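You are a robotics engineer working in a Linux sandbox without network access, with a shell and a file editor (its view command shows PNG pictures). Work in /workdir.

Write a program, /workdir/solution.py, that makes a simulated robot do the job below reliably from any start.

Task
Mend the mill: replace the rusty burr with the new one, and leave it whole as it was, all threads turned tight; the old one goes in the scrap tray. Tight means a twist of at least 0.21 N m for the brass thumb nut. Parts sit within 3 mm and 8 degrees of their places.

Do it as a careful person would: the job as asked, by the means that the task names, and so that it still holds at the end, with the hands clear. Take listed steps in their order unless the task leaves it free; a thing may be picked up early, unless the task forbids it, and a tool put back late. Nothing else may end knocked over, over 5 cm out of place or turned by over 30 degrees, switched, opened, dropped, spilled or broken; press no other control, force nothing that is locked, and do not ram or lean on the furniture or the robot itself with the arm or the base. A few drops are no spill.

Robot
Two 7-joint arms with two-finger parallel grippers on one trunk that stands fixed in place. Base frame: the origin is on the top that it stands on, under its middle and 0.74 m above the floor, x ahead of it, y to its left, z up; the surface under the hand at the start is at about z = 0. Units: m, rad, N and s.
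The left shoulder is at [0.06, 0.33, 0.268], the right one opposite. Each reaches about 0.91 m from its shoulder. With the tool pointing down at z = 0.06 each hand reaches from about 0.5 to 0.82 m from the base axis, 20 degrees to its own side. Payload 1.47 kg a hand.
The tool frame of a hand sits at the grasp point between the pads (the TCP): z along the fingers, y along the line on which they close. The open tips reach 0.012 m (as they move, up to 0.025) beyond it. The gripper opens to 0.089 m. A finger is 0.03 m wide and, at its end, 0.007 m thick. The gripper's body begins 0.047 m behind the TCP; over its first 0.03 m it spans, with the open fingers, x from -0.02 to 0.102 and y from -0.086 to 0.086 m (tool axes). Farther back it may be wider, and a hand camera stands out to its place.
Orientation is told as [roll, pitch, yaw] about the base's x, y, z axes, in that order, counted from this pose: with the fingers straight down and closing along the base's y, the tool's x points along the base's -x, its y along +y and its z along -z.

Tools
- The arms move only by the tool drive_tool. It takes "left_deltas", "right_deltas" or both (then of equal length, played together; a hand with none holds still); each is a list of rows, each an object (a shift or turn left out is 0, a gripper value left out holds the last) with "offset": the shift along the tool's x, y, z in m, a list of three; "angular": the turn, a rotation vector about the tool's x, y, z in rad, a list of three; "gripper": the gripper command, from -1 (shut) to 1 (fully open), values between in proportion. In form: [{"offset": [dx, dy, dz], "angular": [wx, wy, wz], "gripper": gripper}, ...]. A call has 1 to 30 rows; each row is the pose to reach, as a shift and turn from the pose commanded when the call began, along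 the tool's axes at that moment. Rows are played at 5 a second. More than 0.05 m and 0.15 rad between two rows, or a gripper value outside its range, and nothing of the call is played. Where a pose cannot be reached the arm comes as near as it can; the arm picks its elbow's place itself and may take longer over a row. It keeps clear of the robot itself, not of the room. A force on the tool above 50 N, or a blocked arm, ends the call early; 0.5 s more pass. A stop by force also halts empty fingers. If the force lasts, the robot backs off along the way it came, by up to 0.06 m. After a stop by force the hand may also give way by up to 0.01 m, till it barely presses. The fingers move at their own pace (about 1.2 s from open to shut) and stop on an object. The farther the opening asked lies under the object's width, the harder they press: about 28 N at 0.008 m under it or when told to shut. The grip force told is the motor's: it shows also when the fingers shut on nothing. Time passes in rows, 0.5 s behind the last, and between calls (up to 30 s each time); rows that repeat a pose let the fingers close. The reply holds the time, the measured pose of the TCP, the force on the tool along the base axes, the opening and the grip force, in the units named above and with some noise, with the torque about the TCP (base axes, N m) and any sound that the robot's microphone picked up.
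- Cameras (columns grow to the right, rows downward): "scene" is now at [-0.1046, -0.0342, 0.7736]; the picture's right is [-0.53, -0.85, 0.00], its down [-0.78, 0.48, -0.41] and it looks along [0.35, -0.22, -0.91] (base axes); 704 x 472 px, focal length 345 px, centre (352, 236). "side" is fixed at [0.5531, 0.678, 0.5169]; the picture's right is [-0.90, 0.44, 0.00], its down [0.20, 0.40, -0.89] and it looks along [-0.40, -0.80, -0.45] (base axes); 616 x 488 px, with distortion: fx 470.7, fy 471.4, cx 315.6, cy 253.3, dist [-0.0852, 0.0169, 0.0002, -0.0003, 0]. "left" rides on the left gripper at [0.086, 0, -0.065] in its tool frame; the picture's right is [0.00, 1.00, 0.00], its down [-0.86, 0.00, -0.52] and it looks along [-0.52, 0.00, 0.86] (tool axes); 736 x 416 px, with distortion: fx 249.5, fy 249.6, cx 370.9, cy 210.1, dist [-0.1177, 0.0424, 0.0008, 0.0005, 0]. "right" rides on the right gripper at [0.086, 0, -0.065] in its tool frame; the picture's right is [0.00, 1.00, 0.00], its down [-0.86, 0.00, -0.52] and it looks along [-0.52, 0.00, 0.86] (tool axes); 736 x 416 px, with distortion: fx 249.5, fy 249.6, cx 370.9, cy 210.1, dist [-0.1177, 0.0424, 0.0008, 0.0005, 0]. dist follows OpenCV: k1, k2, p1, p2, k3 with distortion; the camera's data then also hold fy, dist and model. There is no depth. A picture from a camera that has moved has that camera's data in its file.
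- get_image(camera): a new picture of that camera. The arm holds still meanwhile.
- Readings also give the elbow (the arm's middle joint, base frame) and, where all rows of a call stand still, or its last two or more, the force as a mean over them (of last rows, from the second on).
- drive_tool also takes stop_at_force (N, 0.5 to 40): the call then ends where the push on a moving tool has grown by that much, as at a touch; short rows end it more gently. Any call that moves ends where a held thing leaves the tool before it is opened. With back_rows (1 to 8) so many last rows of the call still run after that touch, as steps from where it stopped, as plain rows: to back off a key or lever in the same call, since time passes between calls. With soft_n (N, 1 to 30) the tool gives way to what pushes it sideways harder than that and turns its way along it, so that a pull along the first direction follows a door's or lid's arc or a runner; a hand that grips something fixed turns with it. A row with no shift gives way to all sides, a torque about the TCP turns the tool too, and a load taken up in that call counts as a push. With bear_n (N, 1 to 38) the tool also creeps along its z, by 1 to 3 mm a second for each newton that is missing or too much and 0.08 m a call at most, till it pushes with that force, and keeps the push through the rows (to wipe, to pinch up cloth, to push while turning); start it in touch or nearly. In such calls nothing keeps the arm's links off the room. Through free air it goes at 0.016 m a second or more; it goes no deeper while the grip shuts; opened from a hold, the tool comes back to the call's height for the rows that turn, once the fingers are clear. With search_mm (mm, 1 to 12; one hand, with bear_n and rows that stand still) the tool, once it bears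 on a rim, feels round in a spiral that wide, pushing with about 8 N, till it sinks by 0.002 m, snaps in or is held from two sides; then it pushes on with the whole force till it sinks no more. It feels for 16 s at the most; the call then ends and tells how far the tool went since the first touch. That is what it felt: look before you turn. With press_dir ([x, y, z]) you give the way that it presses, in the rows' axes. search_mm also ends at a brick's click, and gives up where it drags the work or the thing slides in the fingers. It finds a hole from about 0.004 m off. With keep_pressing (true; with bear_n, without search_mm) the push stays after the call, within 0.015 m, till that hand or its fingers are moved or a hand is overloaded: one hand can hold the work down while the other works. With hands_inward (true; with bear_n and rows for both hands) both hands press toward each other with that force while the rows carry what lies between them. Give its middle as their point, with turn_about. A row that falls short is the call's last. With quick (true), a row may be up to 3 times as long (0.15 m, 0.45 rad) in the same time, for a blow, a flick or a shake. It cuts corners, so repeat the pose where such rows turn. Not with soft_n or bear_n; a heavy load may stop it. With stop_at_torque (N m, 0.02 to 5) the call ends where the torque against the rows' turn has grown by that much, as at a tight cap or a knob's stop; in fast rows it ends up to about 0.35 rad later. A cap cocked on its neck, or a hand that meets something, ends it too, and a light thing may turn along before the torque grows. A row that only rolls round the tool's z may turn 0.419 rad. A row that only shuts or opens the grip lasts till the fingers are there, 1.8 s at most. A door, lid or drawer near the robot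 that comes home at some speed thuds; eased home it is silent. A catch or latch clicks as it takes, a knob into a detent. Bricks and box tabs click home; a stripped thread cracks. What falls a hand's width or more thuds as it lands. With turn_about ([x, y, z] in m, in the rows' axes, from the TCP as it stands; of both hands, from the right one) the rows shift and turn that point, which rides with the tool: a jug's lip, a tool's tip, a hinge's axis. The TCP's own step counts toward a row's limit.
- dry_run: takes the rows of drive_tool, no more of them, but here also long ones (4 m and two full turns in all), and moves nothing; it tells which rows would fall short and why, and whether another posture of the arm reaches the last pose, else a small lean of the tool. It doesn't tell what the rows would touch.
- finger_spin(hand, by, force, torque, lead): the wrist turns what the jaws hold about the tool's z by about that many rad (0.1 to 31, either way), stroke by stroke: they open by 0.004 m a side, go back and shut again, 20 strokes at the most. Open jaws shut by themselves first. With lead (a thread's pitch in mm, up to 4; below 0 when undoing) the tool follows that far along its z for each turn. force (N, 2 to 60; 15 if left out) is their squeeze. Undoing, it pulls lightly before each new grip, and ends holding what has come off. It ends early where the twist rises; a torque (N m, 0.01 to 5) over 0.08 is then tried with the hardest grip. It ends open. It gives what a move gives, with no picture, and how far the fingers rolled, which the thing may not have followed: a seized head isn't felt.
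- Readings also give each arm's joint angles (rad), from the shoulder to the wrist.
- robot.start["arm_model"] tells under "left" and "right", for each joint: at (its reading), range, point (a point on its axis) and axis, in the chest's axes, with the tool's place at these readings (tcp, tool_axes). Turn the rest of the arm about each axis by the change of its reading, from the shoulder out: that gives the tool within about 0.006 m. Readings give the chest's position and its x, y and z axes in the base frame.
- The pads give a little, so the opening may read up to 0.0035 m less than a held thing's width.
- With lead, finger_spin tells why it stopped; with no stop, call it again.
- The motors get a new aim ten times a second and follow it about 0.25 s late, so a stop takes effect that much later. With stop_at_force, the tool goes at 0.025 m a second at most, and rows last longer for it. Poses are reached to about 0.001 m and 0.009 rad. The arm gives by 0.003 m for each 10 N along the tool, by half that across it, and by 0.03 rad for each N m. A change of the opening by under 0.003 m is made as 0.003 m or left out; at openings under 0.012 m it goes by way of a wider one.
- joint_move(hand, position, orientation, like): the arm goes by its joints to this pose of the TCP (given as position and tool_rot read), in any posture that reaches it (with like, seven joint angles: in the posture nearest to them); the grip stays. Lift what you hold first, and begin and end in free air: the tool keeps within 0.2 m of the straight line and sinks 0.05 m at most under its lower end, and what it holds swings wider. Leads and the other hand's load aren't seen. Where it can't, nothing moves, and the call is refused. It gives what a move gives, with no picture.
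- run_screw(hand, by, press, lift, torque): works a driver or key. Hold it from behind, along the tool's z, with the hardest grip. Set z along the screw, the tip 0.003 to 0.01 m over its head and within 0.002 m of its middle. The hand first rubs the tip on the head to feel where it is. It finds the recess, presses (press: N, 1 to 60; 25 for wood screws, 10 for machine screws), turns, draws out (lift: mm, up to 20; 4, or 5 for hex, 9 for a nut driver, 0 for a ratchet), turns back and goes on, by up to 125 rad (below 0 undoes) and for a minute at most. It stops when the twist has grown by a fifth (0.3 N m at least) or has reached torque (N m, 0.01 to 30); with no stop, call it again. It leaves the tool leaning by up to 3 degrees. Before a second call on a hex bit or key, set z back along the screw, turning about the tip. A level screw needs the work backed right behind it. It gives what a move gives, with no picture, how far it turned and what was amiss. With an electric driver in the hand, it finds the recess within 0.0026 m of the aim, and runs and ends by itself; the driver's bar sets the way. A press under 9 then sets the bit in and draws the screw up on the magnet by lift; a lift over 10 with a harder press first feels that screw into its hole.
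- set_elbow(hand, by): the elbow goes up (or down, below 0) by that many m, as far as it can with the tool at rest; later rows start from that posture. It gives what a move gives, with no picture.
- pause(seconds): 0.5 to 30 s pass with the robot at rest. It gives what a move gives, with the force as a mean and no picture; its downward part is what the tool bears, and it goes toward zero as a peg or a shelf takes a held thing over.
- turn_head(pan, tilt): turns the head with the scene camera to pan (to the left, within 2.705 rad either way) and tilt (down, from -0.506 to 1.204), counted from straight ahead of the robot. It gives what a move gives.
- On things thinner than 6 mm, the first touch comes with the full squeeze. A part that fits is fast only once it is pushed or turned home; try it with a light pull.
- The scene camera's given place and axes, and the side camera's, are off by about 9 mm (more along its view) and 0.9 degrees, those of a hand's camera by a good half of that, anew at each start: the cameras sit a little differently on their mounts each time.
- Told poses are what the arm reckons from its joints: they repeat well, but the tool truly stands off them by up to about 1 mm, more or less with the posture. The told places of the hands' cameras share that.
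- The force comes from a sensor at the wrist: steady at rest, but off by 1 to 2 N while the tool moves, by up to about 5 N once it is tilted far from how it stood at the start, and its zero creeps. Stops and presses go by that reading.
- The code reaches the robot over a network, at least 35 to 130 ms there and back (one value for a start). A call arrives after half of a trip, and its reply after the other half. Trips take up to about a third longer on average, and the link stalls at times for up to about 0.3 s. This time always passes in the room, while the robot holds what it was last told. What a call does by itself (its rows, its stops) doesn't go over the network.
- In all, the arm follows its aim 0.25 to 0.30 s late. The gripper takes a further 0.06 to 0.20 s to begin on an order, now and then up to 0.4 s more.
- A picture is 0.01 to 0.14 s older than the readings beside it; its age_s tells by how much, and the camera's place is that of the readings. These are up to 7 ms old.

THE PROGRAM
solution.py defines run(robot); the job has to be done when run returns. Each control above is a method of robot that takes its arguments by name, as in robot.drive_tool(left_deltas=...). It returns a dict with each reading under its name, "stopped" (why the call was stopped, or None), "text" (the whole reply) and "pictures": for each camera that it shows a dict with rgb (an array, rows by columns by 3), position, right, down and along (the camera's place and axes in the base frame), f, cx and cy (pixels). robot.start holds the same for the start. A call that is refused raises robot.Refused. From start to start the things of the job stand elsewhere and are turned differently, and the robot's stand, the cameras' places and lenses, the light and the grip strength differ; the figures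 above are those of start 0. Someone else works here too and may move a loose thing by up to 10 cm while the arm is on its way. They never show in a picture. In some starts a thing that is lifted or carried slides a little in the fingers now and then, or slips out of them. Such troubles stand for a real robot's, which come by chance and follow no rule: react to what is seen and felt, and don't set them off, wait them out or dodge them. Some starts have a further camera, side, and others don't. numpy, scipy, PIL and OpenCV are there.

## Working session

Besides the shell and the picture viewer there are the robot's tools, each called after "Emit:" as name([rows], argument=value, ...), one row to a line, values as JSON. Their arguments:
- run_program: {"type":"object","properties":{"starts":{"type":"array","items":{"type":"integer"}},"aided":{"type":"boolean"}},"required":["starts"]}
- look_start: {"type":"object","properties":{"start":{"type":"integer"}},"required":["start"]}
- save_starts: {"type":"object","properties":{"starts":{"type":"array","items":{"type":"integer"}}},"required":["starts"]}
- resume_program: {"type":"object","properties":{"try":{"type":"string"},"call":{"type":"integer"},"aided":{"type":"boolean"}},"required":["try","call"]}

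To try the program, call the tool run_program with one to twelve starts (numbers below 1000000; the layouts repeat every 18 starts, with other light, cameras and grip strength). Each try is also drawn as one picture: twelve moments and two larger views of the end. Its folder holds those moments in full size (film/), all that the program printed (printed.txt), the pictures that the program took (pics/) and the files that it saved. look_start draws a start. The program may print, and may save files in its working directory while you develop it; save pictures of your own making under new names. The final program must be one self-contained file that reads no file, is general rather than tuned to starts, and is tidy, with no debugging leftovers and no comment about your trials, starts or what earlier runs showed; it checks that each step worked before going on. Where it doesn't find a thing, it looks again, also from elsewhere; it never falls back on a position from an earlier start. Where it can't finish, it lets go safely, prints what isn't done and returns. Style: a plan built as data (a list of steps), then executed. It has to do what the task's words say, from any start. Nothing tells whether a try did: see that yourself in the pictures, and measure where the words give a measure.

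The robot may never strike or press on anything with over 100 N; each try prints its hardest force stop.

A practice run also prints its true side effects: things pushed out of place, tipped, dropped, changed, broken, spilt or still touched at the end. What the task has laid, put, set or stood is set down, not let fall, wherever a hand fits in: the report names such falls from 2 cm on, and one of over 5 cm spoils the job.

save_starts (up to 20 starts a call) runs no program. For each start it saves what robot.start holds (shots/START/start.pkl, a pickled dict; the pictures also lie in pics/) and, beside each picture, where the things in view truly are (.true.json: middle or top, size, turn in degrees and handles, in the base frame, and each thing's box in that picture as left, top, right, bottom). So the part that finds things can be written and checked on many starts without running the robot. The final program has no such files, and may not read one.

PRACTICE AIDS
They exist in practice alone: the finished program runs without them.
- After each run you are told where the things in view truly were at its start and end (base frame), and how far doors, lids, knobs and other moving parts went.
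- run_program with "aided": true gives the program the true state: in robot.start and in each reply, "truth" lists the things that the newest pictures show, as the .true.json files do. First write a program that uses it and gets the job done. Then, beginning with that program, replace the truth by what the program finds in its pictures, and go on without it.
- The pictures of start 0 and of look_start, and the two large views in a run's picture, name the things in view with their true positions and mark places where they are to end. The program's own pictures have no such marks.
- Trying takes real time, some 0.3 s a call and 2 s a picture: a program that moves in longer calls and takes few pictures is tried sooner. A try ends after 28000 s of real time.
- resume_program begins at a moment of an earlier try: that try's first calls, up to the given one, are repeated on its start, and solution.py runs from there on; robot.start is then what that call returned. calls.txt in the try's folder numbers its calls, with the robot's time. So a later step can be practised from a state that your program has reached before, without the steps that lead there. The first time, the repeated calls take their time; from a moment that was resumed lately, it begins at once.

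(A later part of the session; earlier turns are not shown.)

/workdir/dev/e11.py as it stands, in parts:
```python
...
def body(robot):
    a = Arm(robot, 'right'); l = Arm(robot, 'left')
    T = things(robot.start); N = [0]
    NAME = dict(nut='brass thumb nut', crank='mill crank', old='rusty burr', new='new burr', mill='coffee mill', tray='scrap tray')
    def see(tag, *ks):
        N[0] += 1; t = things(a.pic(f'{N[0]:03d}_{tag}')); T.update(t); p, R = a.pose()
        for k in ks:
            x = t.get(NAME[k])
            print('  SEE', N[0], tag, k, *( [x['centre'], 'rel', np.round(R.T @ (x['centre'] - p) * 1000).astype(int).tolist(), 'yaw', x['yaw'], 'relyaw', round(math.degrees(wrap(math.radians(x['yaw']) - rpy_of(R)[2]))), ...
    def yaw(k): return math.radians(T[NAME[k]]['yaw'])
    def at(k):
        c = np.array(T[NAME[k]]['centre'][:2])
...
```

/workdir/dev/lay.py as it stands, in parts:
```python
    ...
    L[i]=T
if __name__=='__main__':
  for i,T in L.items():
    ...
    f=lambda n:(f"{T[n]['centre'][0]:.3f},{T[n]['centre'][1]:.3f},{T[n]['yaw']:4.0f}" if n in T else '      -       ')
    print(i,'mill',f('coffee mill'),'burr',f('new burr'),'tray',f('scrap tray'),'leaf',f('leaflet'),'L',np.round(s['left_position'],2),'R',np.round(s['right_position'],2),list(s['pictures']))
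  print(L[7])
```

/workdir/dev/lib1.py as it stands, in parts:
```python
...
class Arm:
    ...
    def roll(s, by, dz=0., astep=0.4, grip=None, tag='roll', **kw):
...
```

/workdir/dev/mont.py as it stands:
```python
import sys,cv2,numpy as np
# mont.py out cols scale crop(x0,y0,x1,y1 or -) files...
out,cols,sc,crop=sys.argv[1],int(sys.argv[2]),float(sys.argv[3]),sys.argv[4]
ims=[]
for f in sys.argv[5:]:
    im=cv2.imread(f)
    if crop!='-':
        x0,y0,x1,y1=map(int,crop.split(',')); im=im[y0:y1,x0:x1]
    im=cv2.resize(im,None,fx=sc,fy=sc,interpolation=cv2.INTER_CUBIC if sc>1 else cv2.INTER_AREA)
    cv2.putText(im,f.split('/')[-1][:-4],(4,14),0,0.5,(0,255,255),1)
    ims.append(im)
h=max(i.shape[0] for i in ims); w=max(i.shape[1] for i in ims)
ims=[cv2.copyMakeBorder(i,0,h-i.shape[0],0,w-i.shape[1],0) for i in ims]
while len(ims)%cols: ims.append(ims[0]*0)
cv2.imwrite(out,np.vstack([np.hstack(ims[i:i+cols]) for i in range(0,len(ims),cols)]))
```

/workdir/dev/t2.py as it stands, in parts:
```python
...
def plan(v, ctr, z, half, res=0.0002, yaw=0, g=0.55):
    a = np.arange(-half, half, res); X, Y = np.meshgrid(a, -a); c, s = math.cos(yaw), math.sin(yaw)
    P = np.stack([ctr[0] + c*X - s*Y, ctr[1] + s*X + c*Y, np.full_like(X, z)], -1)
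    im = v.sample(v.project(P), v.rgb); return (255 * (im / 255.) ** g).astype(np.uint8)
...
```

```bash
cd /workdir/runs; python - <<'E'
import re,glob,ast
for s in [0,1,2,3,5,8,9,10,12,13,15,16]:
    L=open(f'012_start{s}/log.txt').read().split('\n'); ref={}; out=[]
    for l in L:
        m=re.match(r'  SEE (\d+) (\S+) (\S+) (\[.*?\]) rel (\[.*?\]) yaw (\S+) relyaw (\S+) tilt (\S+) w (\S+)',l)
        if not m: continue
        n,tag,k,c,rel,y,ry,t,w=m.groups(); rel=ast.literal_eval(rel); ry=int(ry); t=float(t)
        if k in('mill','tray') or not tag.startswith(k): continue
        if tag.endswith('_grip'): ref[k]=(rel,ry,t); continue
        if tag.split('_')[1] in('up','up2','carried','low','over','over2') and k in ref:
            r0,y0,t0=ref[k]; d=[a-b for a,b in zip(rel,r0)]; dy=(ry-y0+180)%360-180
            if (max(map(abs,d))>1 or abs(dy)>1 or abs(t-t0)>1) and float(w)>0.01: out.append(f'{n}:{tag} d={d} dy={dy} dt={t-t0:.0f}'); ref[k]=(rel,ry,t)
    tot=[l for l in L if l.startswith(('TOT','STROKES'))]
    tq=[l for l in L if 'roll' in l and 'torque grew' in l]
    print(s,tot,[re.search(r'T=\[.*?\]',l).group(0).split(',')[-1] for l in tq],'|',' ; '.join(out).replace(', ',','))
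E
tail -12 012_start16/log.txt | sed 's/, /,/g' | cut -c1-330
```

```text
0 ['TOT 43.199999999999996', 'STROKES 5 -2.651827652463388'] [' -0.15]', ' 0.03]'] | 64:nut_up d=[0,-2,0] dy=0 dt=0
1 ['TOT 37.8'] [] | 15:nut_low d=[-1,-2,0] dy=0 dt=0 ; 30:old_up d=[1,0,21] dy=-2 dt=0
2 ['TOT 43.199999999999996', 'STROKES 5 -2.6322206691083485'] [' -0.14]', ' -0.18]'] | 14:nut_carried d=[-2,-1,1] dy=0 dt=0 ; 23:crank_carried d=[1,-2,0] dy=0 dt=0 ; 54:crank_over d=[-1,3,0] dy=1 dt=0 ; 67:nut_over d=[2,0,1] dy=0 dt=1
3 ['TOT 43.199999999999996', 'STROKES 5 -2.3040633364605956'] [' -0.15]', ' -0.21]'] | 
5 ['TOT 43.199999999999996', 'STROKES 6 2.546708833239121'] [' -0.06]', ' -0.05]'] | 
8 ['TOT 37.8', 'STROKES 5 -2.6911365798353075'] [' -0.1]', ' -0.18]'] | 
9 ['TOT 43.199999999999996', 'STROKES 5 -2.682839440141883'] [' -0.11]', ' -0.16]'] | 15:nut_low d=[1,-1,2] dy=1 dt=0 ; 23:crank_carried d=[2,1,1] dy=0 dt=0 ; 33:old_low d=[0,-1,2] dy=-1 dt=0 ; 74:nut_up2 d=[2,1,0] dy=0 dt=0 ; 75:nut_over d=[-2,0,1] dy=0 dt=0
10 ['TOT 43.199999999999996', 'STROKES 5 -2.6619735174010364'] [' -0.15]', ' -0.1]'] | 14:nut_carried d=[2,0,0] dy=0 dt=0 ; 23:crank_carried d=[1,2,0] dy=0 dt=0 ; 55:crank_over2 d=[0,-2,1] dy=0 dt=0 ; 67:nut_over2 d=[-2,0,0] dy=-1 dt=0
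12 ['TOT 37.8', 'STROKES 5 -2.6439696441098484'] [' -0.12]', ' -0.14]'] | 14:nut_carried d=[0,-1,0] dy=3 dt=0 ; 21:crank_up d=[2,0,3] dy=0 dt=5 ; 24:crank_low d=[-1,1,-2] dy=0 dt=-3 ; 33:old_low d=[0,0,2] dy=-1 dt=0
13 ['TOT 37.8', 'STROKES 6 2.046701627852082'] [' -0.13]', ' -0.08]'] | 41:new_carried d=[0,-2,0] dy=0 dt=0 ; 56:new_over2 d=[-1,0,2] dy=0 dt=0
15 ['TOT 37.8'] [] | 14:nut_carried d=[-1,1,0] dy=2 dt=0 ; 23:crank_carried d=[0,-1,2] dy=0 dt=3
16 ['TOT 37.8', 'STROKES 5 -2.7001044214334637'] [' -0.12]', ' -0.06]'] | 
  SEE 71 nut_seat mill [0.375,-0.21,0.083] rel [-2,-1,99] yaw -95.0 relyaw -141 tilt 0 w 0.0288
STROKES 5 -2.7001044214334637
[346.7] grip e=[ 0.3 -2.4 -0.1] p=[0.3733,-0.2104,0.1821] r=[0.0,0.003,0.811] F=[0.4,0.1,-0.1] T=[-0.02,0.07,-0.01] w=0.0396 gf=0.0 q37=0.745,2.346 
[349.4] roll e=[ 0.3 -2.4 -0.1] p=[0.3733,-0.2104,0.1821] r=[0.001,-0.004,-1.764] F=[0.3,0.0,-0.3] T=[-0.01,0.08,-0.01] w=0.0396 gf=0.0 q37=0.086,-1.042 
[351.0] grip e=[ 0.8 -2.8 -0.2] p=[0.3738,-0.2108,0.182] r=[0.0,-0.003,-1.768] F=[3.0,-0.5,0.1] T=[-0.04,0.06,-0.01] w=0.0291 gf=27.5 q37=0.086,-1.04 
[356.4] roll e=[ 0.6 -2.3  0. ] p=[0.3736,-0.2103,0.182] r=[0.002,-0.007,-1.979] F=[0.5,0.3,0.2] T=[-0.01,0.11,-0.06] w=0.0288 gf=28.1 q37=0.12,-0.838 stopped in row 12 (right hand): the torque grew by the amount asked; t
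   >> ["right joints allow a turn about the tool's z of: [4.538,-3.142]",'stopped in row 12 (right hand): the torque grew by the amount asked; the commanded pose is now the measured one']
[357.9] grip e=[ 0.6 -2.3  0. ] p=[0.3736,-0.2103,0.182] r=[0.002,-0.007,-1.979] F=[0.5,0.0,-0.1] T=[0.0,0.09,-0.01] w=0.0504 gf=0.1 q37=0.12,-0.838 
  SEE 72 end nut [0.375,-0.21,0.162] rel [1,1,88] yaw -99.0 relyaw 14 tilt 0 w 0.0504
  SEE 72 end crank [0.371,-0.248,0.161] rel [-35,12,90] yaw -96.0 relyaw 17 tilt 0 w 0.0504
  SEE 72 end new [0.375,-0.209,0.123] rel [3,1,127] yaw 27.0 relyaw 140 tilt 0 w 0.0504
  SEE 72 end mill [0.375,-0.21,0.083] rel [2,1,167] yaw -95.0 relyaw 18 tilt 0 w 0.0504
```

```bash
cd /workdir && python dev/mont.py v/m.png 3 1.5 190,60,550,330 runs/012_start3/x_04{2,3,6}*.png runs/012_start15/x_06{2,3,6}*.png runs/012_start3/x_0{39,40,41}*.png runs/012_start3/x_0{27,51,66}*.png
```

```text
(no output)
```

View /workdir/v/m.png

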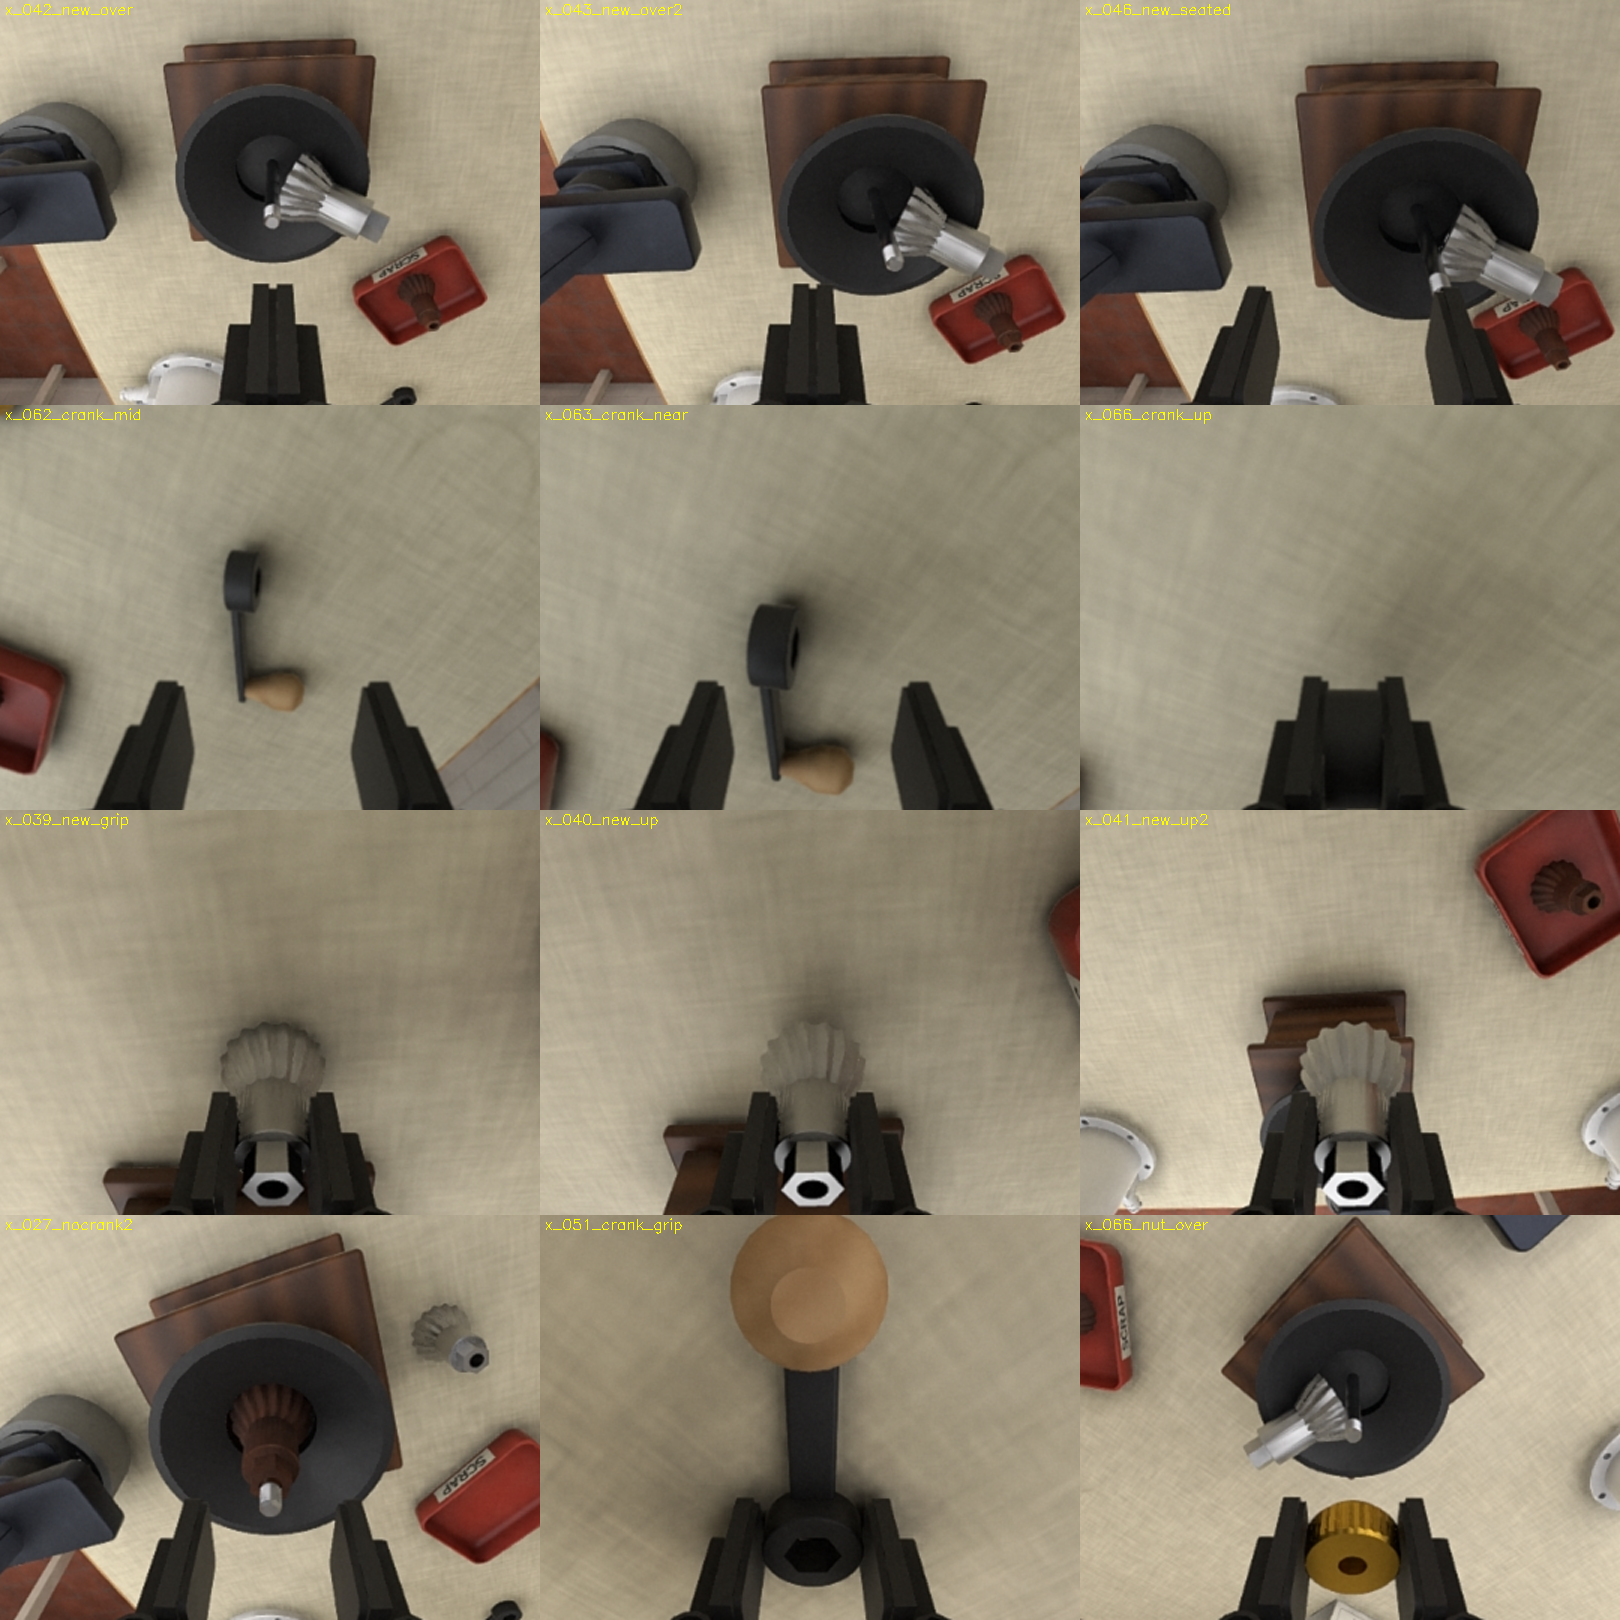

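```bash
mkdir -p /workdir/src && cd /workdir/src && cat > a_geom.py <<'E'
import math
from collections import namedtuple

import cv2
import numpy as np
from scipy import ndimage
from scipy.spatial.transform import Rotation

# ------------------------------------------------------------------ poses

UP = np.array([0.0, 0.0, 1.0])
FINGERS_DOWN = np.diag([-1.0, 1.0, -1.0])


def wrap(angle, period=2 * math.pi):
    return (angle + period / 2) % period - period / 2


def unit(v):
    return v / (np.linalg.norm(v, axis=-1, keepdims=True) + 1e-12)


def turn(vector):
    return Rotation.from_rotvec(vector).as_matrix()


def rotvec(matrix):
    return Rotation.from_matrix(matrix).as_rotvec()


def bearing(v):
    return math.atan2(v[1], v[0])


def level(angle):
    return np.array([math.cos(angle), math.sin(angle), 0.0])


def gap(a, b):
    """Distance of two points in plan."""
    return math.hypot(a[0] - b[0], a[1] - b[1])


class Pose:
    """Place p and axes R of one frame in another."""

    def __init__(self, p=(0, 0, 0), R=None):
        self.p = np.array(p, float)
        self.R = np.eye(3) if R is None else R

    def __matmul__(self, other):
        return Pose(self.to_world(other.p), self.R @ other.R)

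    def inverse(self):
        return Pose(-self.R.T @ self.p, self.R.T)

    def to_world(self, points):
        return np.asarray(points) @ self.R.T + self.p

    def to_local(self, points):
        return (np.asarray(points) - self.p) @ self.R

    def shifted(self, by):
        return Pose(self.p + by, self.R)

    def raised(self, by):
        return Pose(self.p + by * UP, self.R)

    def at_height(self, z):
        return self.raised(z - self.p[2])

    def turned(self, vector, about=None):
        about, R = self.p if about is None else about, turn(vector)
        return Pose(about + R @ (self.p - about), R @ self.R)

    @property
    def yaw(self):
        return bearing(self.R[:, 0])

    @property
    def tilt(self):
        return math.acos(np.clip(self.R[2, 2], -1, 1))


def standing(x, y, z=0.0, yaw=0.0):
    return Pose((x, y, z), turn(yaw * UP))


# ------------------------------------------------------------------ shapes

class Round:
    """A cone frustum whose axis runs along z."""

    def __init__(self, colour, z0, z1, r0, r1=None, x=0.0):
        self.colour, self.z0, self.z1 = colour, z0, z1
        self.r0, self.r1 = r0, r0 if r1 is None else r1
        self.axis = np.array([x, 0.0, 0.0])
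        self.slope = (self.r1 - r0) / (z1 - z0)

    def distance(self, q):
        z = q[..., 2]
        side = np.hypot(q[..., 0] - self.axis[0], q[..., 1]) - self.r0 - self.slope * (z - self.z0)
        return combined(side / math.hypot(1, self.slope), np.maximum(self.z0 - z, z - self.z1))

    def ring(self, z, count):
        a = np.linspace(0, 2 * math.pi, count, endpoint=False)
        out = np.column_stack([np.cos(a), np.sin(a), 0 * a])
        return self.axis + z * UP + (self.r0 + self.slope * (z - self.z0)) * out, np.cross(UP, out)

    def corners(self):
        return np.vstack([self.ring(z, 12)[0] for z in (self.z0, self.z1)])

    def edges(self, eye, step):
        found = [self.ring(z, max(8, round(2 * math.pi * r / step)))
                 for z, r in ((self.z0, self.r0), (self.z1, self.r1))]
        e = eye - self.axis
        cosine = (self.r0 + self.slope * (e[2] - self.z0)) / max(math.hypot(e[0], e[1]), 1e-6)
        if abs(cosine) < 1:
            for side in (-1, 1):
                out = level(bearing(e) + side * math.acos(cosine))
                found.append(segment(self.axis + self.z0 * UP + self.r0 * out,
                                     self.axis + self.z1 * UP + self.r1 * out, step))
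        return found


class Prism:
    """A convex polygon (anticlockwise) drawn out along z."""

    def __init__(self, colour, z0, z1, polygon):
        self.colour, self.z0, self.z1 = colour, z0, z1
        self.polygon = np.array(polygon, float)
        self.normals = unit(np.roll(self.polygon, -1, 0) - self.polygon)[:, ::-1] * (1, -1)
        self.offsets = (self.normals * self.polygon).sum(1)

    def distance(self, q):
        side = (q[..., :2] @ self.normals.T - self.offsets).max(-1)
        return combined(side, np.maximum(self.z0 - q[..., 2], q[..., 2] - self.z1))

    def corners(self):
        return np.array([(x, y, z) for z in (self.z0, self.z1) for x, y in self.polygon])

    def edges(self, eye, step):
        low, high = np.split(self.corners(), 2)
        pairs = ((low, np.roll(low, 1, 0)), (high, np.roll(high, 1, 0)), (low, high))
        return [segment(a, b, step) for starts, ends in pairs for a, b in zip(starts, ends)]


def combined(a, b):
    return np.hypot(np.maximum(a, 0), np.maximum(b, 0)) + np.minimum(np.maximum(a, b), 0)


def segment(a, b, step):
    count = max(1, round(np.linalg.norm(b - a) / step))
    return a + np.outer((np.arange(count) + 0.5) / count, b - a), np.tile(unit(b - a), (count, 1))


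def box(colour, x0, x1, y0, y1, z0, z1):
    return Prism(colour, z0, z1, [(x0, y0), (x1, y0), (x1, y1), (x0, y1)])


def slab(colour, z0, z1, half_x, half_y=None):
    return box(colour, -half_x, half_x, -(half_y or half_x), half_y or half_x, z0, z1)


def hexagon(colour, z0, z1, flats):
    return Prism(colour, z0, z1, [flats / math.sqrt(3) * level((k + 0.5) * math.pi / 3)[:2] for k in range(6)])


class Shape:
    """Convex solids, less some hollows."""

    def __init__(self, solids, hollows=()):
        self.solids, self.hollows = list(solids), list(hollows)
        self.corners = np.vstack([s.corners() for s in self.solids])
        self.middle = (self.corners.min(0) + self.corners.max(0)) / 2
        self.radius = np.linalg.norm(self.corners - self.middle, axis=1).max()

    def distance(self, q):
        d = np.min([s.distance(q) for s in self.solids], axis=0)
        for hollow in self.hollows:
            d = np.maximum(d, -hollow.distance(q))
        return d

    def seen(self, points, eye):
        steps = np.geomspace(0.0008, 2 * self.radius, 14)[:, None, None]
        return self.distance(points + steps * unit(eye - points)).min(0) > -0.0002

    def contour(self, eye, step):
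        """Points and directions of the edges that show from eye."""
        pieces = [e for s in self.solids + self.hollows for e in s.edges(eye, step)]
        points, tangents = (np.vstack(x) for x in zip(*pieces))
        keep = (abs(self.distance(points)) < 0.0003) & self.seen(points, eye)
        return points[keep], tangents[keep]
E
cat > ../dev/dims.py <<'E'
import sys; sys.path.insert(0,'/workdir/src')
from a_geom import *
import pickle, glob
D0 = dict(bp=0.066, bz=0.010, body=0.052, tp=0.0605, tz0=0.079, tz1=0.088, hr=0.053, hz=0.123, hri=0.049, hr0=0.025,
          nr=0.015, nz0=0.003, nz1=0.017, nh=0.004, nb=0.009,
          br=0.0205, bz1=0.028, nk=0.012, sh=0.046, hx=0.015, bt=0.057, bh=0.0043,
          cr=0.0165, ch=0.014, chx=0.016, aw=0.0065, az0=0.002, az1=0.006, al=0.083, kx=0.0785, k0=0.005, k1=0.011, kz1=0.028, kz2=0.036, k2=0.011, k3=0.006, kz3=0.042)
def shapes(d):
    g = type('G', (), d)
    case = [slab('case', 0, g.bz, g.bp), slab('case', g.bz, g.tz0, g.body), slab('case', g.tz0, g.tz1, g.tp), Round('black', g.tz1, g.hz, g.hr0, g.hr)]
    hol = [Round('black', g.tz1 + 0.004, g.hz + 1e-4, g.hr0 - 0.002, g.hri)]
    S = {}
    S['mill'] = Shape(case, hol)
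    S['nut'] = Shape([Round('brass', 0, g.nz0, g.nb), Round('brass', g.nz0, g.nz1, g.nr)], [Round('black', -1e-4, g.nz1 + 1e-4, g.nh)])
    S['burr'] = Shape([Round('steel', 0, g.bz1, g.br, g.nk), Round('steel', g.bz1, g.sh, g.nk), hexagon('steel', g.sh, g.bt, g.hx)], [Round('black', -1e-4, g.bt + 1e-4, g.bh)])
    S['crank'] = Shape([Round('black', 0, g.ch, g.cr), box('black', 0.012, g.al, -g.aw, g.aw, g.az0, g.az1), Round('wood', g.az1, g.kz1, g.k0, g.k1, g.kx), Round('wood', g.kz1, g.kz2, g.k1, g.k2, g.kx), Round('wood', g.kz2, g.kz3, g.k2, g.k3, g.kx)], [hexagon('black', -1e-4, g.ch + 1e-4, g.chx)])
    return S
E
cat > b_view.py <<'E'


# ------------------------------------------------------------------ pictures

class View:
    """One picture of the hand camera, with the tool's pose and opening at that moment."""

    def __init__(self, picture, tool, opening):
        self.rgb = picture["rgb"].astype(np.float32)
        self.smooth = cv2.GaussianBlur(self.rgb, (0, 0), 0.6)
        self.focal = np.array([picture["f"], picture.get("fy", picture["f"])])
        self.centre = np.array([picture["cx"], picture["cy"]])
        self.dist = picture.get("dist", (0, 0, 0, 0, 0))
        self.tool, self.opening = tool, opening

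    def project(self, points, eye=None):
        q = (eye or self.eye).to_local(points)
        x, y = (q[..., i] / np.maximum(q[..., 2], 1e-3) for i in (0, 1))
        k1, k2, p1, p2, k3 = self.dist
        r2 = np.minimum(x * x + y * y, 9.0)
        gain = 1 + r2 * (k1 + r2 * (k2 + r2 * k3))
        return np.stack([x * gain + 2 * p1 * x * y + p2 * (r2 + 2 * x * x),
                         y * gain + 2 * p2 * x * y + p1 * (r2 + 2 * y * y)], -1) * self.focal + self.centre

    def along_contour(self, points, tangents):
        """Where contour points fall in the picture, and the contour's normals there."""
        pixels = self.project(points)
        return pixels, unit(self.project(points + 1e-4 * tangents) - pixels)[:, ::-1] * (1, -1)

    def nearest_edges(self, pixels, normals, reach):
        """How far along each normal the best edge lies, and how strong it is."""
        s = np.arange(-reach - 1, reach + 1.01, 0.25)
        line = pixels[:, None] + s[:, None] * normals[:, None]
        beside = (normals[:, ::-1] * (1, -1))[:, None]
        profile = sum(cv2.remap(self.smooth, (line + k * beside).astype(np.float32), None, cv2.INTER_LINEAR,
                                borderMode=cv2.BORDER_REPLICATE) for k in (-1, 0, 1)) / 3
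        slope, s = np.linalg.norm(profile[:, 4:] - profile[:, :-4], axis=2), s[2:-2]
        before, here, after = slope[:, :-2], slope[:, 1:-1], slope[:, 2:]
        peaks = np.where((here > before) & (here >= after), here, 0)
        best = np.argmax(np.sqrt(peaks) / (1 + (s[1:-1] / reach) ** 2), axis=1)
        before, here, after, peak = (a[np.arange(len(best)), best] for a in (before, here, after, peaks))
        vertex = np.clip((before - after) / (2 * (before - 2 * here + after) - 1e-6), -0.5, 0.5)
        return s[best + 1] + 0.25 * vertex, peak
E
cat > ../dev/cal.py <<'E'
from dims import *
exec(open('/workdir/src/b_view.py').read())
from scipy.optimize import least_squares
np.set_printoptions(precision=2, suppress=True, linewidth=200)
def rpyR(r): return Rotation.from_euler('xyz', r).as_matrix() @ FINGERS_DOWN
NOM = Pose((0.086, 0, -0.065), turn([0, -0.5437, 0]) @ np.array([[0, -1., 0], [1, 0, 0], [0, 0, 1]]))
def load(f, mode=0):
    d = pickle.load(open(f, 'rb')); p = d['pic']; s = d['last']
    A = np.column_stack([p['right'], p['down'], p['along']]); u, _, vt = np.linalg.svd(A); A = u @ vt
    told = Pose(p['position'], A); rd = Pose(s['right_position'], rpyR(s['right_tool_rot']))
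    tool = {0: rd, 1: Pose(rd.p, A @ NOM.R.T), 2: told @ NOM.inverse()}[mode]
    v = View(p, tool, s['right_width']); v.eye = tool @ NOM; v.name = f.split('/')[-1][2:-4]; v.truth = {t['name']: t for t in d['truth'] or []}; v.last = s; v.pic = p
    return v
def files(run, *tags): return [f for t in tags for f in sorted(glob.glob(f'/workdir/runs/{run}/x_*{t}.pkl'))]
def mount(x): return NOM @ Pose(x[:3], turn(x[3:6]))
def finger_ok(v, uv):
    t = np.array([[0.015, s * (v.opening / 2 - 0.002), 0.027] for s in (-1, 1)]); q = v.project(v.tool.to_world(t))
    return (uv[:, 0] > 3) & (uv[:, 0] < 732) & (uv[:, 1] > 3) & (uv[:, 1] < 380) & ((uv[:, 1] < q[:, 1].min() - 6) | ((uv[:, 0] > q[0, 0] + 4) & (uv[:, 0] < q[1, 0] - 4)))
def stack(S, x):
    m = standing(x[0], x[1], 0, x[2])
    return [('mill', m), ('nut', m.raised(0.154)), ('crank', m.raised(0.140))]
def bundle(V, S, x0, reaches=(10, 7, 5, 3, 2, 1.5)):
    x = np.array(x0, float)
    for L in reaches:
        obs = []
        for v in V:
            v.eye = v.tool @ mount(x[3:]); st = stack(S, x)
            for i, (k, ps) in enumerate(st):
                P, T = S[k].contour(ps.to_local(v.eye.p), 0.004 if k == 'mill' else 0.002); W = ps.to_world(P); ok = np.ones(len(P), bool)
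                for j, (k2, p2) in enumerate(st):
                    if j != i:
                        stp = np.linspace(0.002, 0.16, 40)[:, None, None]; ok &= S[k2].distance(p2.to_local(W + stp * unit(v.eye.p - W))).min(0) > 0.0005
                uv, n = v.along_contour(W, T @ ps.R.T); ok &= finger_ok(v, uv)
                if not ok.any(): continue
                d, g = v.nearest_edges(uv[ok], n[ok], L)
                obs.append((v, i, P[ok], uv[ok] + d[:, None] * n[ok], n[ok], np.clip((g - 3) / 15, 0, 1)))
        def res(y):
            st = stack(S, y); M = mount(y[3:])
            return np.concatenate([((v.project(st[i][1].to_world(P), v.tool @ M) - u) * n).sum(1) * w for v, i, P, u, n, w in obs] + [y[3:6] / 0.005, y[6:9] / 0.01])
        r = least_squares(res, x, loss='cauchy', f_scale=L / 4, x_scale=0.001, max_nfev=8); x = r.x
    for v in V: v.eye = v.tool @ mount(x[3:])
    w = np.concatenate([o[5] for o in obs]); f = abs(r.fun[:-6])[w > 0.99]
    return x, np.median(f), np.mean(f < 0.5)
def draw(v, items, S, crop=(220, 40, 520, 340), sc=2.5):
    im = cv2.resize((255 * (v.rgb[crop[1]:crop[3], crop[0]:crop[2]] / 255) ** 0.7).astype(np.uint8), None, fx=sc, fy=sc, interpolation=cv2.INTER_CUBIC)
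    for k, ps in items:
        sh = S[k] if isinstance(k, str) else k
        P, T = sh.contour(ps.to_local(v.eye.p), 0.003 if sh.radius > 0.07 else 0.002)
        for u in (v.project(ps.to_world(P)) - crop[:2] + 0.5) * sc - 0.5: cv2.circle(im, tuple(np.round(u * 8).astype(int).clip(-9999, 99999)), 7, (0, 255, 0), -1, cv2.LINE_AA, 3)
    cv2.putText(im, v.name, (4, 14), 0, 0.5, (255, 255, 0)); return im[:, :, ::-1]
def sheet(ims, cols, out='/workdir/v/m.png'):
    ims = list(ims)
    while len(ims) % cols: ims.append(ims[0] * 0)
    cv2.imwrite(out, np.vstack([np.hstack(ims[i:i + cols]) for i in range(0, len(ims), cols)]))
STARTS = [0, 1, 2, 3, 5, 8, 9, 10, 12, 13, 15, 16]
if __name__ == '__main__':
    S = shapes(D0); out = {}; ims = []
    for s in STARTS:
        V = [load(f, 1) for f in files(f'012_start{s}', 's0', 's1', 's2', 'm0', 'm1', 'm2', 'm3', 'm4')]
        t = V[3].truth['coffee mill']; x = [*t['centre'][:2], math.radians(t['yaw']), 0, 0, 0, 0, 0, 0]
        x, *_ = bundle(V[:4], S, x, (10, 7, 5, 3)); x, *_ = bundle(V[:7], S, x, (8, 5, 3)); x, md, fr = bundle(V, S, x, (5, 3, 2, 1.5))
        print(s, 'err', (x[:2] - t['centre'][:2]) * 1000, round(math.degrees(x[2]) - t['yaw'], 1), 'mount', x[3:] * 1000, round(md, 2), round(fr, 2)); out[s] = x
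        if s in (0, 9): ims += [draw(v, stack(S, x), S, sc=1.8) for v in (V[4], V[6], V[7])]
    pickle.dump(out, open('cal.pkl', 'wb')); sheet(ims, 3)
E
cd ../dev && time python cal.py
```

```text
0 err [-0.17  0.26] 0.3 mount [-4.01 -3.11  3.21  4.71  1.74  1.05] 0.44 0.55
1 err [ 0.2  -0.27] -0.4 mount [ 2.62  6.01  2.74 -4.82  3.29 -6.65] 0.72 0.36
2 err [ 0.62 -1.11] 0.0 mount [ 2.23  1.29  3.86 -6.61 -2.22  4.67] 0.64 0.41
3 err [0.36 0.13] 0.5 mount [  0.08  -2.29   0.7   -4.3   -2.45 -12.35] 0.72 0.38
5 err [0.67 0.04] 0.2 mount [ -2.     1.46  -2.08   3.25   5.3  -12.77] 0.67 0.4
8 err [-0.12  0.67] -0.2 mount [ 3.41  0.73 -1.35  1.72 -2.37  3.16] 0.71 0.35
9 err [ 0.09 -0.57] -0.1 mount [ 0.86  5.62 -9.54  1.97  1.79 16.68] 0.59 0.44
10 err [-0.64 -1.14] 0.6 mount [ -1.49   2.56  -1.55  -1.51   0.22 -10.88] 0.73 0.39
12 err [ 0.08 -0.34] -0.5 mount [-8.33  6.98 -4.84  8.94  2.01  0.52] 0.64 0.41
13 err [ 0.43 -0.15] -0.0 mount [-3.3   0.36  2.01 -1.89  2.46 -3.96] 0.73 0.39
15 err [0.78 0.22] -0.2 mount [-0.    2.   10.42 -3.49  2.01 -9.39] 0.85 0.34
16 err [-0.34  1.1 ] 0.1 mount [-0.63  1.57 -3.31  9.85  1.78 -4.  ] 0.68 0.41
real	0m55.916s
user	1m16.094s
sys	0m0.500s
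```

View /workdir/v/m.png

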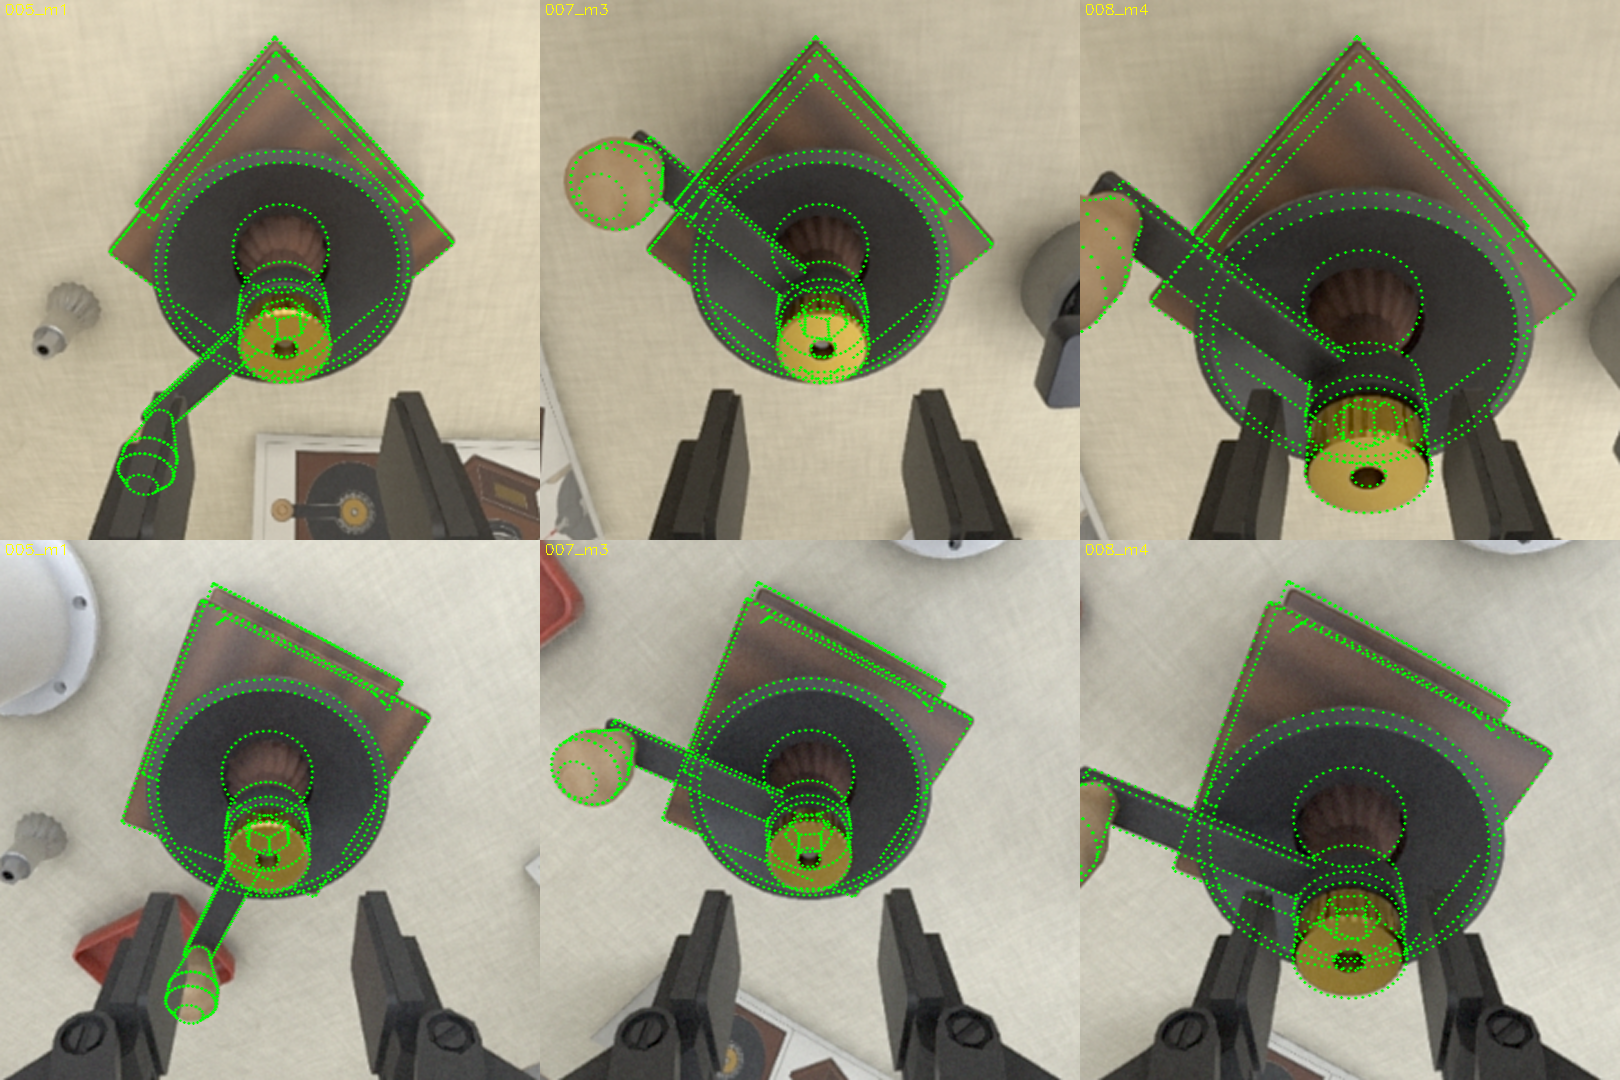

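```bash
cd /workdir/src && python - <<'E'
s=open('a_geom.py').read()
s=s[:s.index('class Round:')]+'''class Solid:
    """A convex body between two level polygons that are alike but for their size."""

    def __init__(self, colour, low, high, smooth=False, crisp=False):
        self.colour, self.smooth, self.crisp = colour, smooth, crisp
        self.corners = np.vstack([low, high])
        sides = unit(np.cross(np.roll(low, -1, 0) - low, high - low))
        self.normals = np.vstack([sides, -UP, UP])
        self.offsets = (self.normals * np.vstack([low, low[0], high[0]])).sum(1)

    def distance(self, points):
        return (points @ self.normals.T - self.offsets).max(-1)

    def crossing(self, points, ways, grown):
        """From where to where each ray runs inside the body."""
        speed = ways @ self.normals.T
        at = (self.offsets + grown - points @ self.normals.T) / np.where(abs(speed) < 1e-9, 1e-9, speed)
        return np.where(speed < 0, at, -1).max(1), np.where(speed >= 0, at, 1).min(1)

    def edges(self, eye):
        """Both ends of each edge that may show from eye, and whether it is an outline."""
        n = len(self.corners) // 2
        k, following = np.arange(n), np.roll(np.arange(n), -1)
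        faces = self.normals @ eye > self.offsets
        first, second = np.concatenate([k, k + n, k]), np.concatenate([following, following + n, k + n])
        outline = np.concatenate([faces[k] != faces[n], faces[k] != faces[n + 1], faces[k] != faces[k - 1 + n * (k == 0)]])
        crease = np.concatenate([k < 0, (k >= 0) & self.crisp, (k >= 0) & self.crisp & (not self.smooth)])
        return first[outline | crease], second[outline | crease]


def ring(radius, z, count, x=0.0, phase=0.0):
    return np.array([radius * level(2 * math.pi * (k + phase) / count) + (x, 0, z) for k in range(count)])


def cone(colour, z0, z1, r0, r1=None, x=0.0, crisp=False):
    r1 = r1 or r0
    count = 48 if r1 > 0.03 else 24 if max(r0, r1) > 0.008 else 12
    mean = 1 + (math.pi / count) ** 2 / 2
    return Solid(colour, ring(r0 * mean, z0, count, x), ring(r1 * mean, z1, count, x), True, crisp)


def hexagon(colour, z0, z1, flats):
    return Solid(colour, *(ring(flats / math.sqrt(3), z, 6, phase=0.5) for z in (z0, z1)), crisp=True)


def box(colour, x0, x1, y0, y1, z0, z1):
    return Solid(colour, *(np.array([(x0, y0, z), (x1, y0, z), (x1, y1, z), (x0, y1, z)]) for z in (z0, z1)))


def slab(colour, z0, z1, half_x, half_y):
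    return box(colour, -half_x, half_x, -half_y, half_y, z0, z1)


class Shape:
    """Convex solids, less one hollow."""

    def __init__(self, solids, hollow=None):
        self.solids, self.hollow = solids, hollow
        self.corners = np.vstack([s.corners for s in solids])
        self.middle = (self.corners.min(0) + self.corners.max(0)) / 2
        self.radius = np.linalg.norm(self.corners - self.middle, axis=1).max()

    def distance(self, points):
        d = np.min([s.distance(points) for s in self.solids], axis=0)
        return np.maximum(d, -self.hollow.distance(points)) if self.hollow else d

    def hides(self, points, eye):
        """Whether the shape lies between each point and eye."""
        ways, skin = unit(eye - points), 0.00015
        free = self.hollow.crossing(points, ways, skin) if self.hollow else (1, -1)
        hidden = np.zeros(len(points), bool)
        for solid in self.solids:
            enter, leave = solid.crossing(points, ways, -skin)
            enter = np.maximum(enter, 0)
            hidden |= (leave > enter) & ((enter < free[0]) | (leave > free[1]))
        return hidden

    def contour(self, eye, step):
        """Points and directions of the edges that show from eye."""
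        ends = [s.corners[np.array(s.edges(eye))] for s in self.solids + [self.hollow] * bool(self.hollow)]
        first, second = np.concatenate(ends, axis=1)
        lengths = np.linalg.norm(second - first, axis=1)
        totals = np.cumsum(lengths)
        run = np.arange(step / 2, totals[-1], step)
        k = np.searchsorted(totals, run)
        tangents = unit(second - first)[k]
        points = second[k] - (totals[k] - run)[:, None] * tangents
        keep = (abs(self.distance(points)) < 0.0002) & ~self.hides(points, eye)
        keep &= self.distance(points + 0.002 * unit(points - eye)) > -0.002
        return points[keep], tangents[keep]
'''
open('a_geom.py','w').write(s)
E
cd ../dev && cat > dims.py <<'E'
import sys; sys.path.insert(0,'/workdir/src')
from a_geom import *
import pickle, glob, os
D0 = dict(bp=0.066, bz0=0.001, bz=0.010, body=0.052, tp=0.0605, tz0=0.080, tz1=0.088, hr=0.054, hz=0.125, hri=0.050, hr0=0.025, hzi=0.1, hrb=0.023,
          nr=0.015, nz0=0.003, nz1=0.017, nh=0.004, nb=0.009,
          br=0.0200, bz1=0.028, nk=0.012, sh=0.046, hx=0.015, bt=0.057, bh=0.0043,
          cr=0.0165, ch=0.014, chx=0.016, aw=0.0065, az0=0.002, az1=0.006, al=0.083, kx=0.0785, k0=0.005, k1=0.011, kz1=0.026, kz2=0.035, k2=0.011, k3=0.006, kz3=0.042)
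if os.path.exists('/workdir/dev/D.pkl'): D0.update(pickle.load(open('/workdir/dev/D.pkl','rb')))
def shapes(d):
    g = type('G', (), d)
    case = [slab('case', g.bz0, g.bz, g.bp, g.bp), slab('case', g.bz, g.tz0, g.body, g.body), slab('case', g.tz0, g.tz1, g.tp, g.tp), cone('black', g.tz1, g.hz, g.hr0, g.hr)]
    S = {}
    S['mill'] = Shape(case, cone('black', g.hzi, g.hz + 1e-4, g.hrb, g.hri, crisp=True))
    S['nut'] = Shape([cone('brass', 0, g.nz0, g.nb), cone('brass', g.nz0, g.nz1, g.nr, crisp=True)], cone('black', -1e-4, g.nz1 + 1e-4, g.nh, crisp=True))
    S['burr'] = Shape([cone('steel', 0, g.bz1, g.br, g.nk), cone('steel', g.bz1, g.sh, g.nk, crisp=True), hexagon('steel', g.sh, g.bt, g.hx)], cone('black', -1e-4, g.bt + 1e-4, g.bh, crisp=True))
    S['crank'] = Shape([cone('black', 0, g.ch, g.cr, crisp=True), box('black', 0.012, g.al, -g.aw, g.aw, g.az0, g.az1), cone('wood', g.az1, g.kz1, g.k0, g.k1, g.kx), cone('wood', g.kz1, g.kz2, g.k1, g.k2, g.kx), cone('wood', g.kz2, g.kz3, g.k2, g.k3, g.kx)], hexagon('black', -1e-4, g.ch + 1e-4, g.chx))
    return S
E
python - <<'E'
s=open('/workdir/dev/cal.py').read()
s=s.replace("""stp = np.linspace(0.002, 0.16, 40)[:, None, None]; ok &= S[k2].distance(p2.to_local(W + stp * unit(v.eye.p - W))).min(0) > 0.0005""","""ok &= ~S[k2].hides(p2.to_local(W), p2.to_local(v.eye.p))""")
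open('/workdir/dev/cal.py','w').write(s)
E
export OMP_NUM_THREADS=1; time python cal.py
```

```text
0 err [0.05 0.17] 0.2 mount [-3.94 -3.34  3.    3.79  1.56  1.52] 0.45 0.55
1 err [ 0.51 -0.46] -0.8 mount [ 2.43  6.5  -0.17 -6.39  3.36 -0.08] 0.6 0.43
2 err [ 0.96 -0.84] -0.1 mount [ 2.49  0.85  2.18 -8.7  -3.66  2.3 ] 0.52 0.48
3 err [0.22 0.21] -0.0 mount [-0.09 -2.78 -1.69 -7.   -2.   -2.5 ] 0.58 0.45
5 err [ 0.6  -0.21] -0.2 mount [ -2.34   1.67  -2.85   3.23   6.23 -10.48] 0.56 0.45
8 err [-0.03  0.57] -0.6 mount [ 3.17  1.13 -3.27  3.91 -0.88  3.8 ] 0.61 0.43
9 err [-0.1  -0.37] 0.2 mount [  1.41   5.78 -11.09   4.26  -0.89   8.84] 0.54 0.47
10 err [-0.52 -1.09] -0.0 mount [-1.52  2.49 -4.29 -2.7   1.31  0.84] 0.48 0.52
12 err [ 0.24 -0.23] -0.4 mount [-8.48  5.94 -7.17  3.91  2.8   3.88] 0.4 0.6
13 err [ 0.22 -0.15] -0.1 mount [-3.56  0.96 -0.34  1.52  2.92  2.12] 0.58 0.44
15 err [0.53 0.09] -0.7 mount [-0.86  2.19  7.69 -3.31  4.85 -1.98] 0.52 0.49
16 err [-0.35  0.9 ] 0.0 mount [-0.52  0.51 -5.89  4.94  0.91 -3.49] 0.5 0.5
real	0m22.517s
user	0m22.069s
sys	0m0.343s
```

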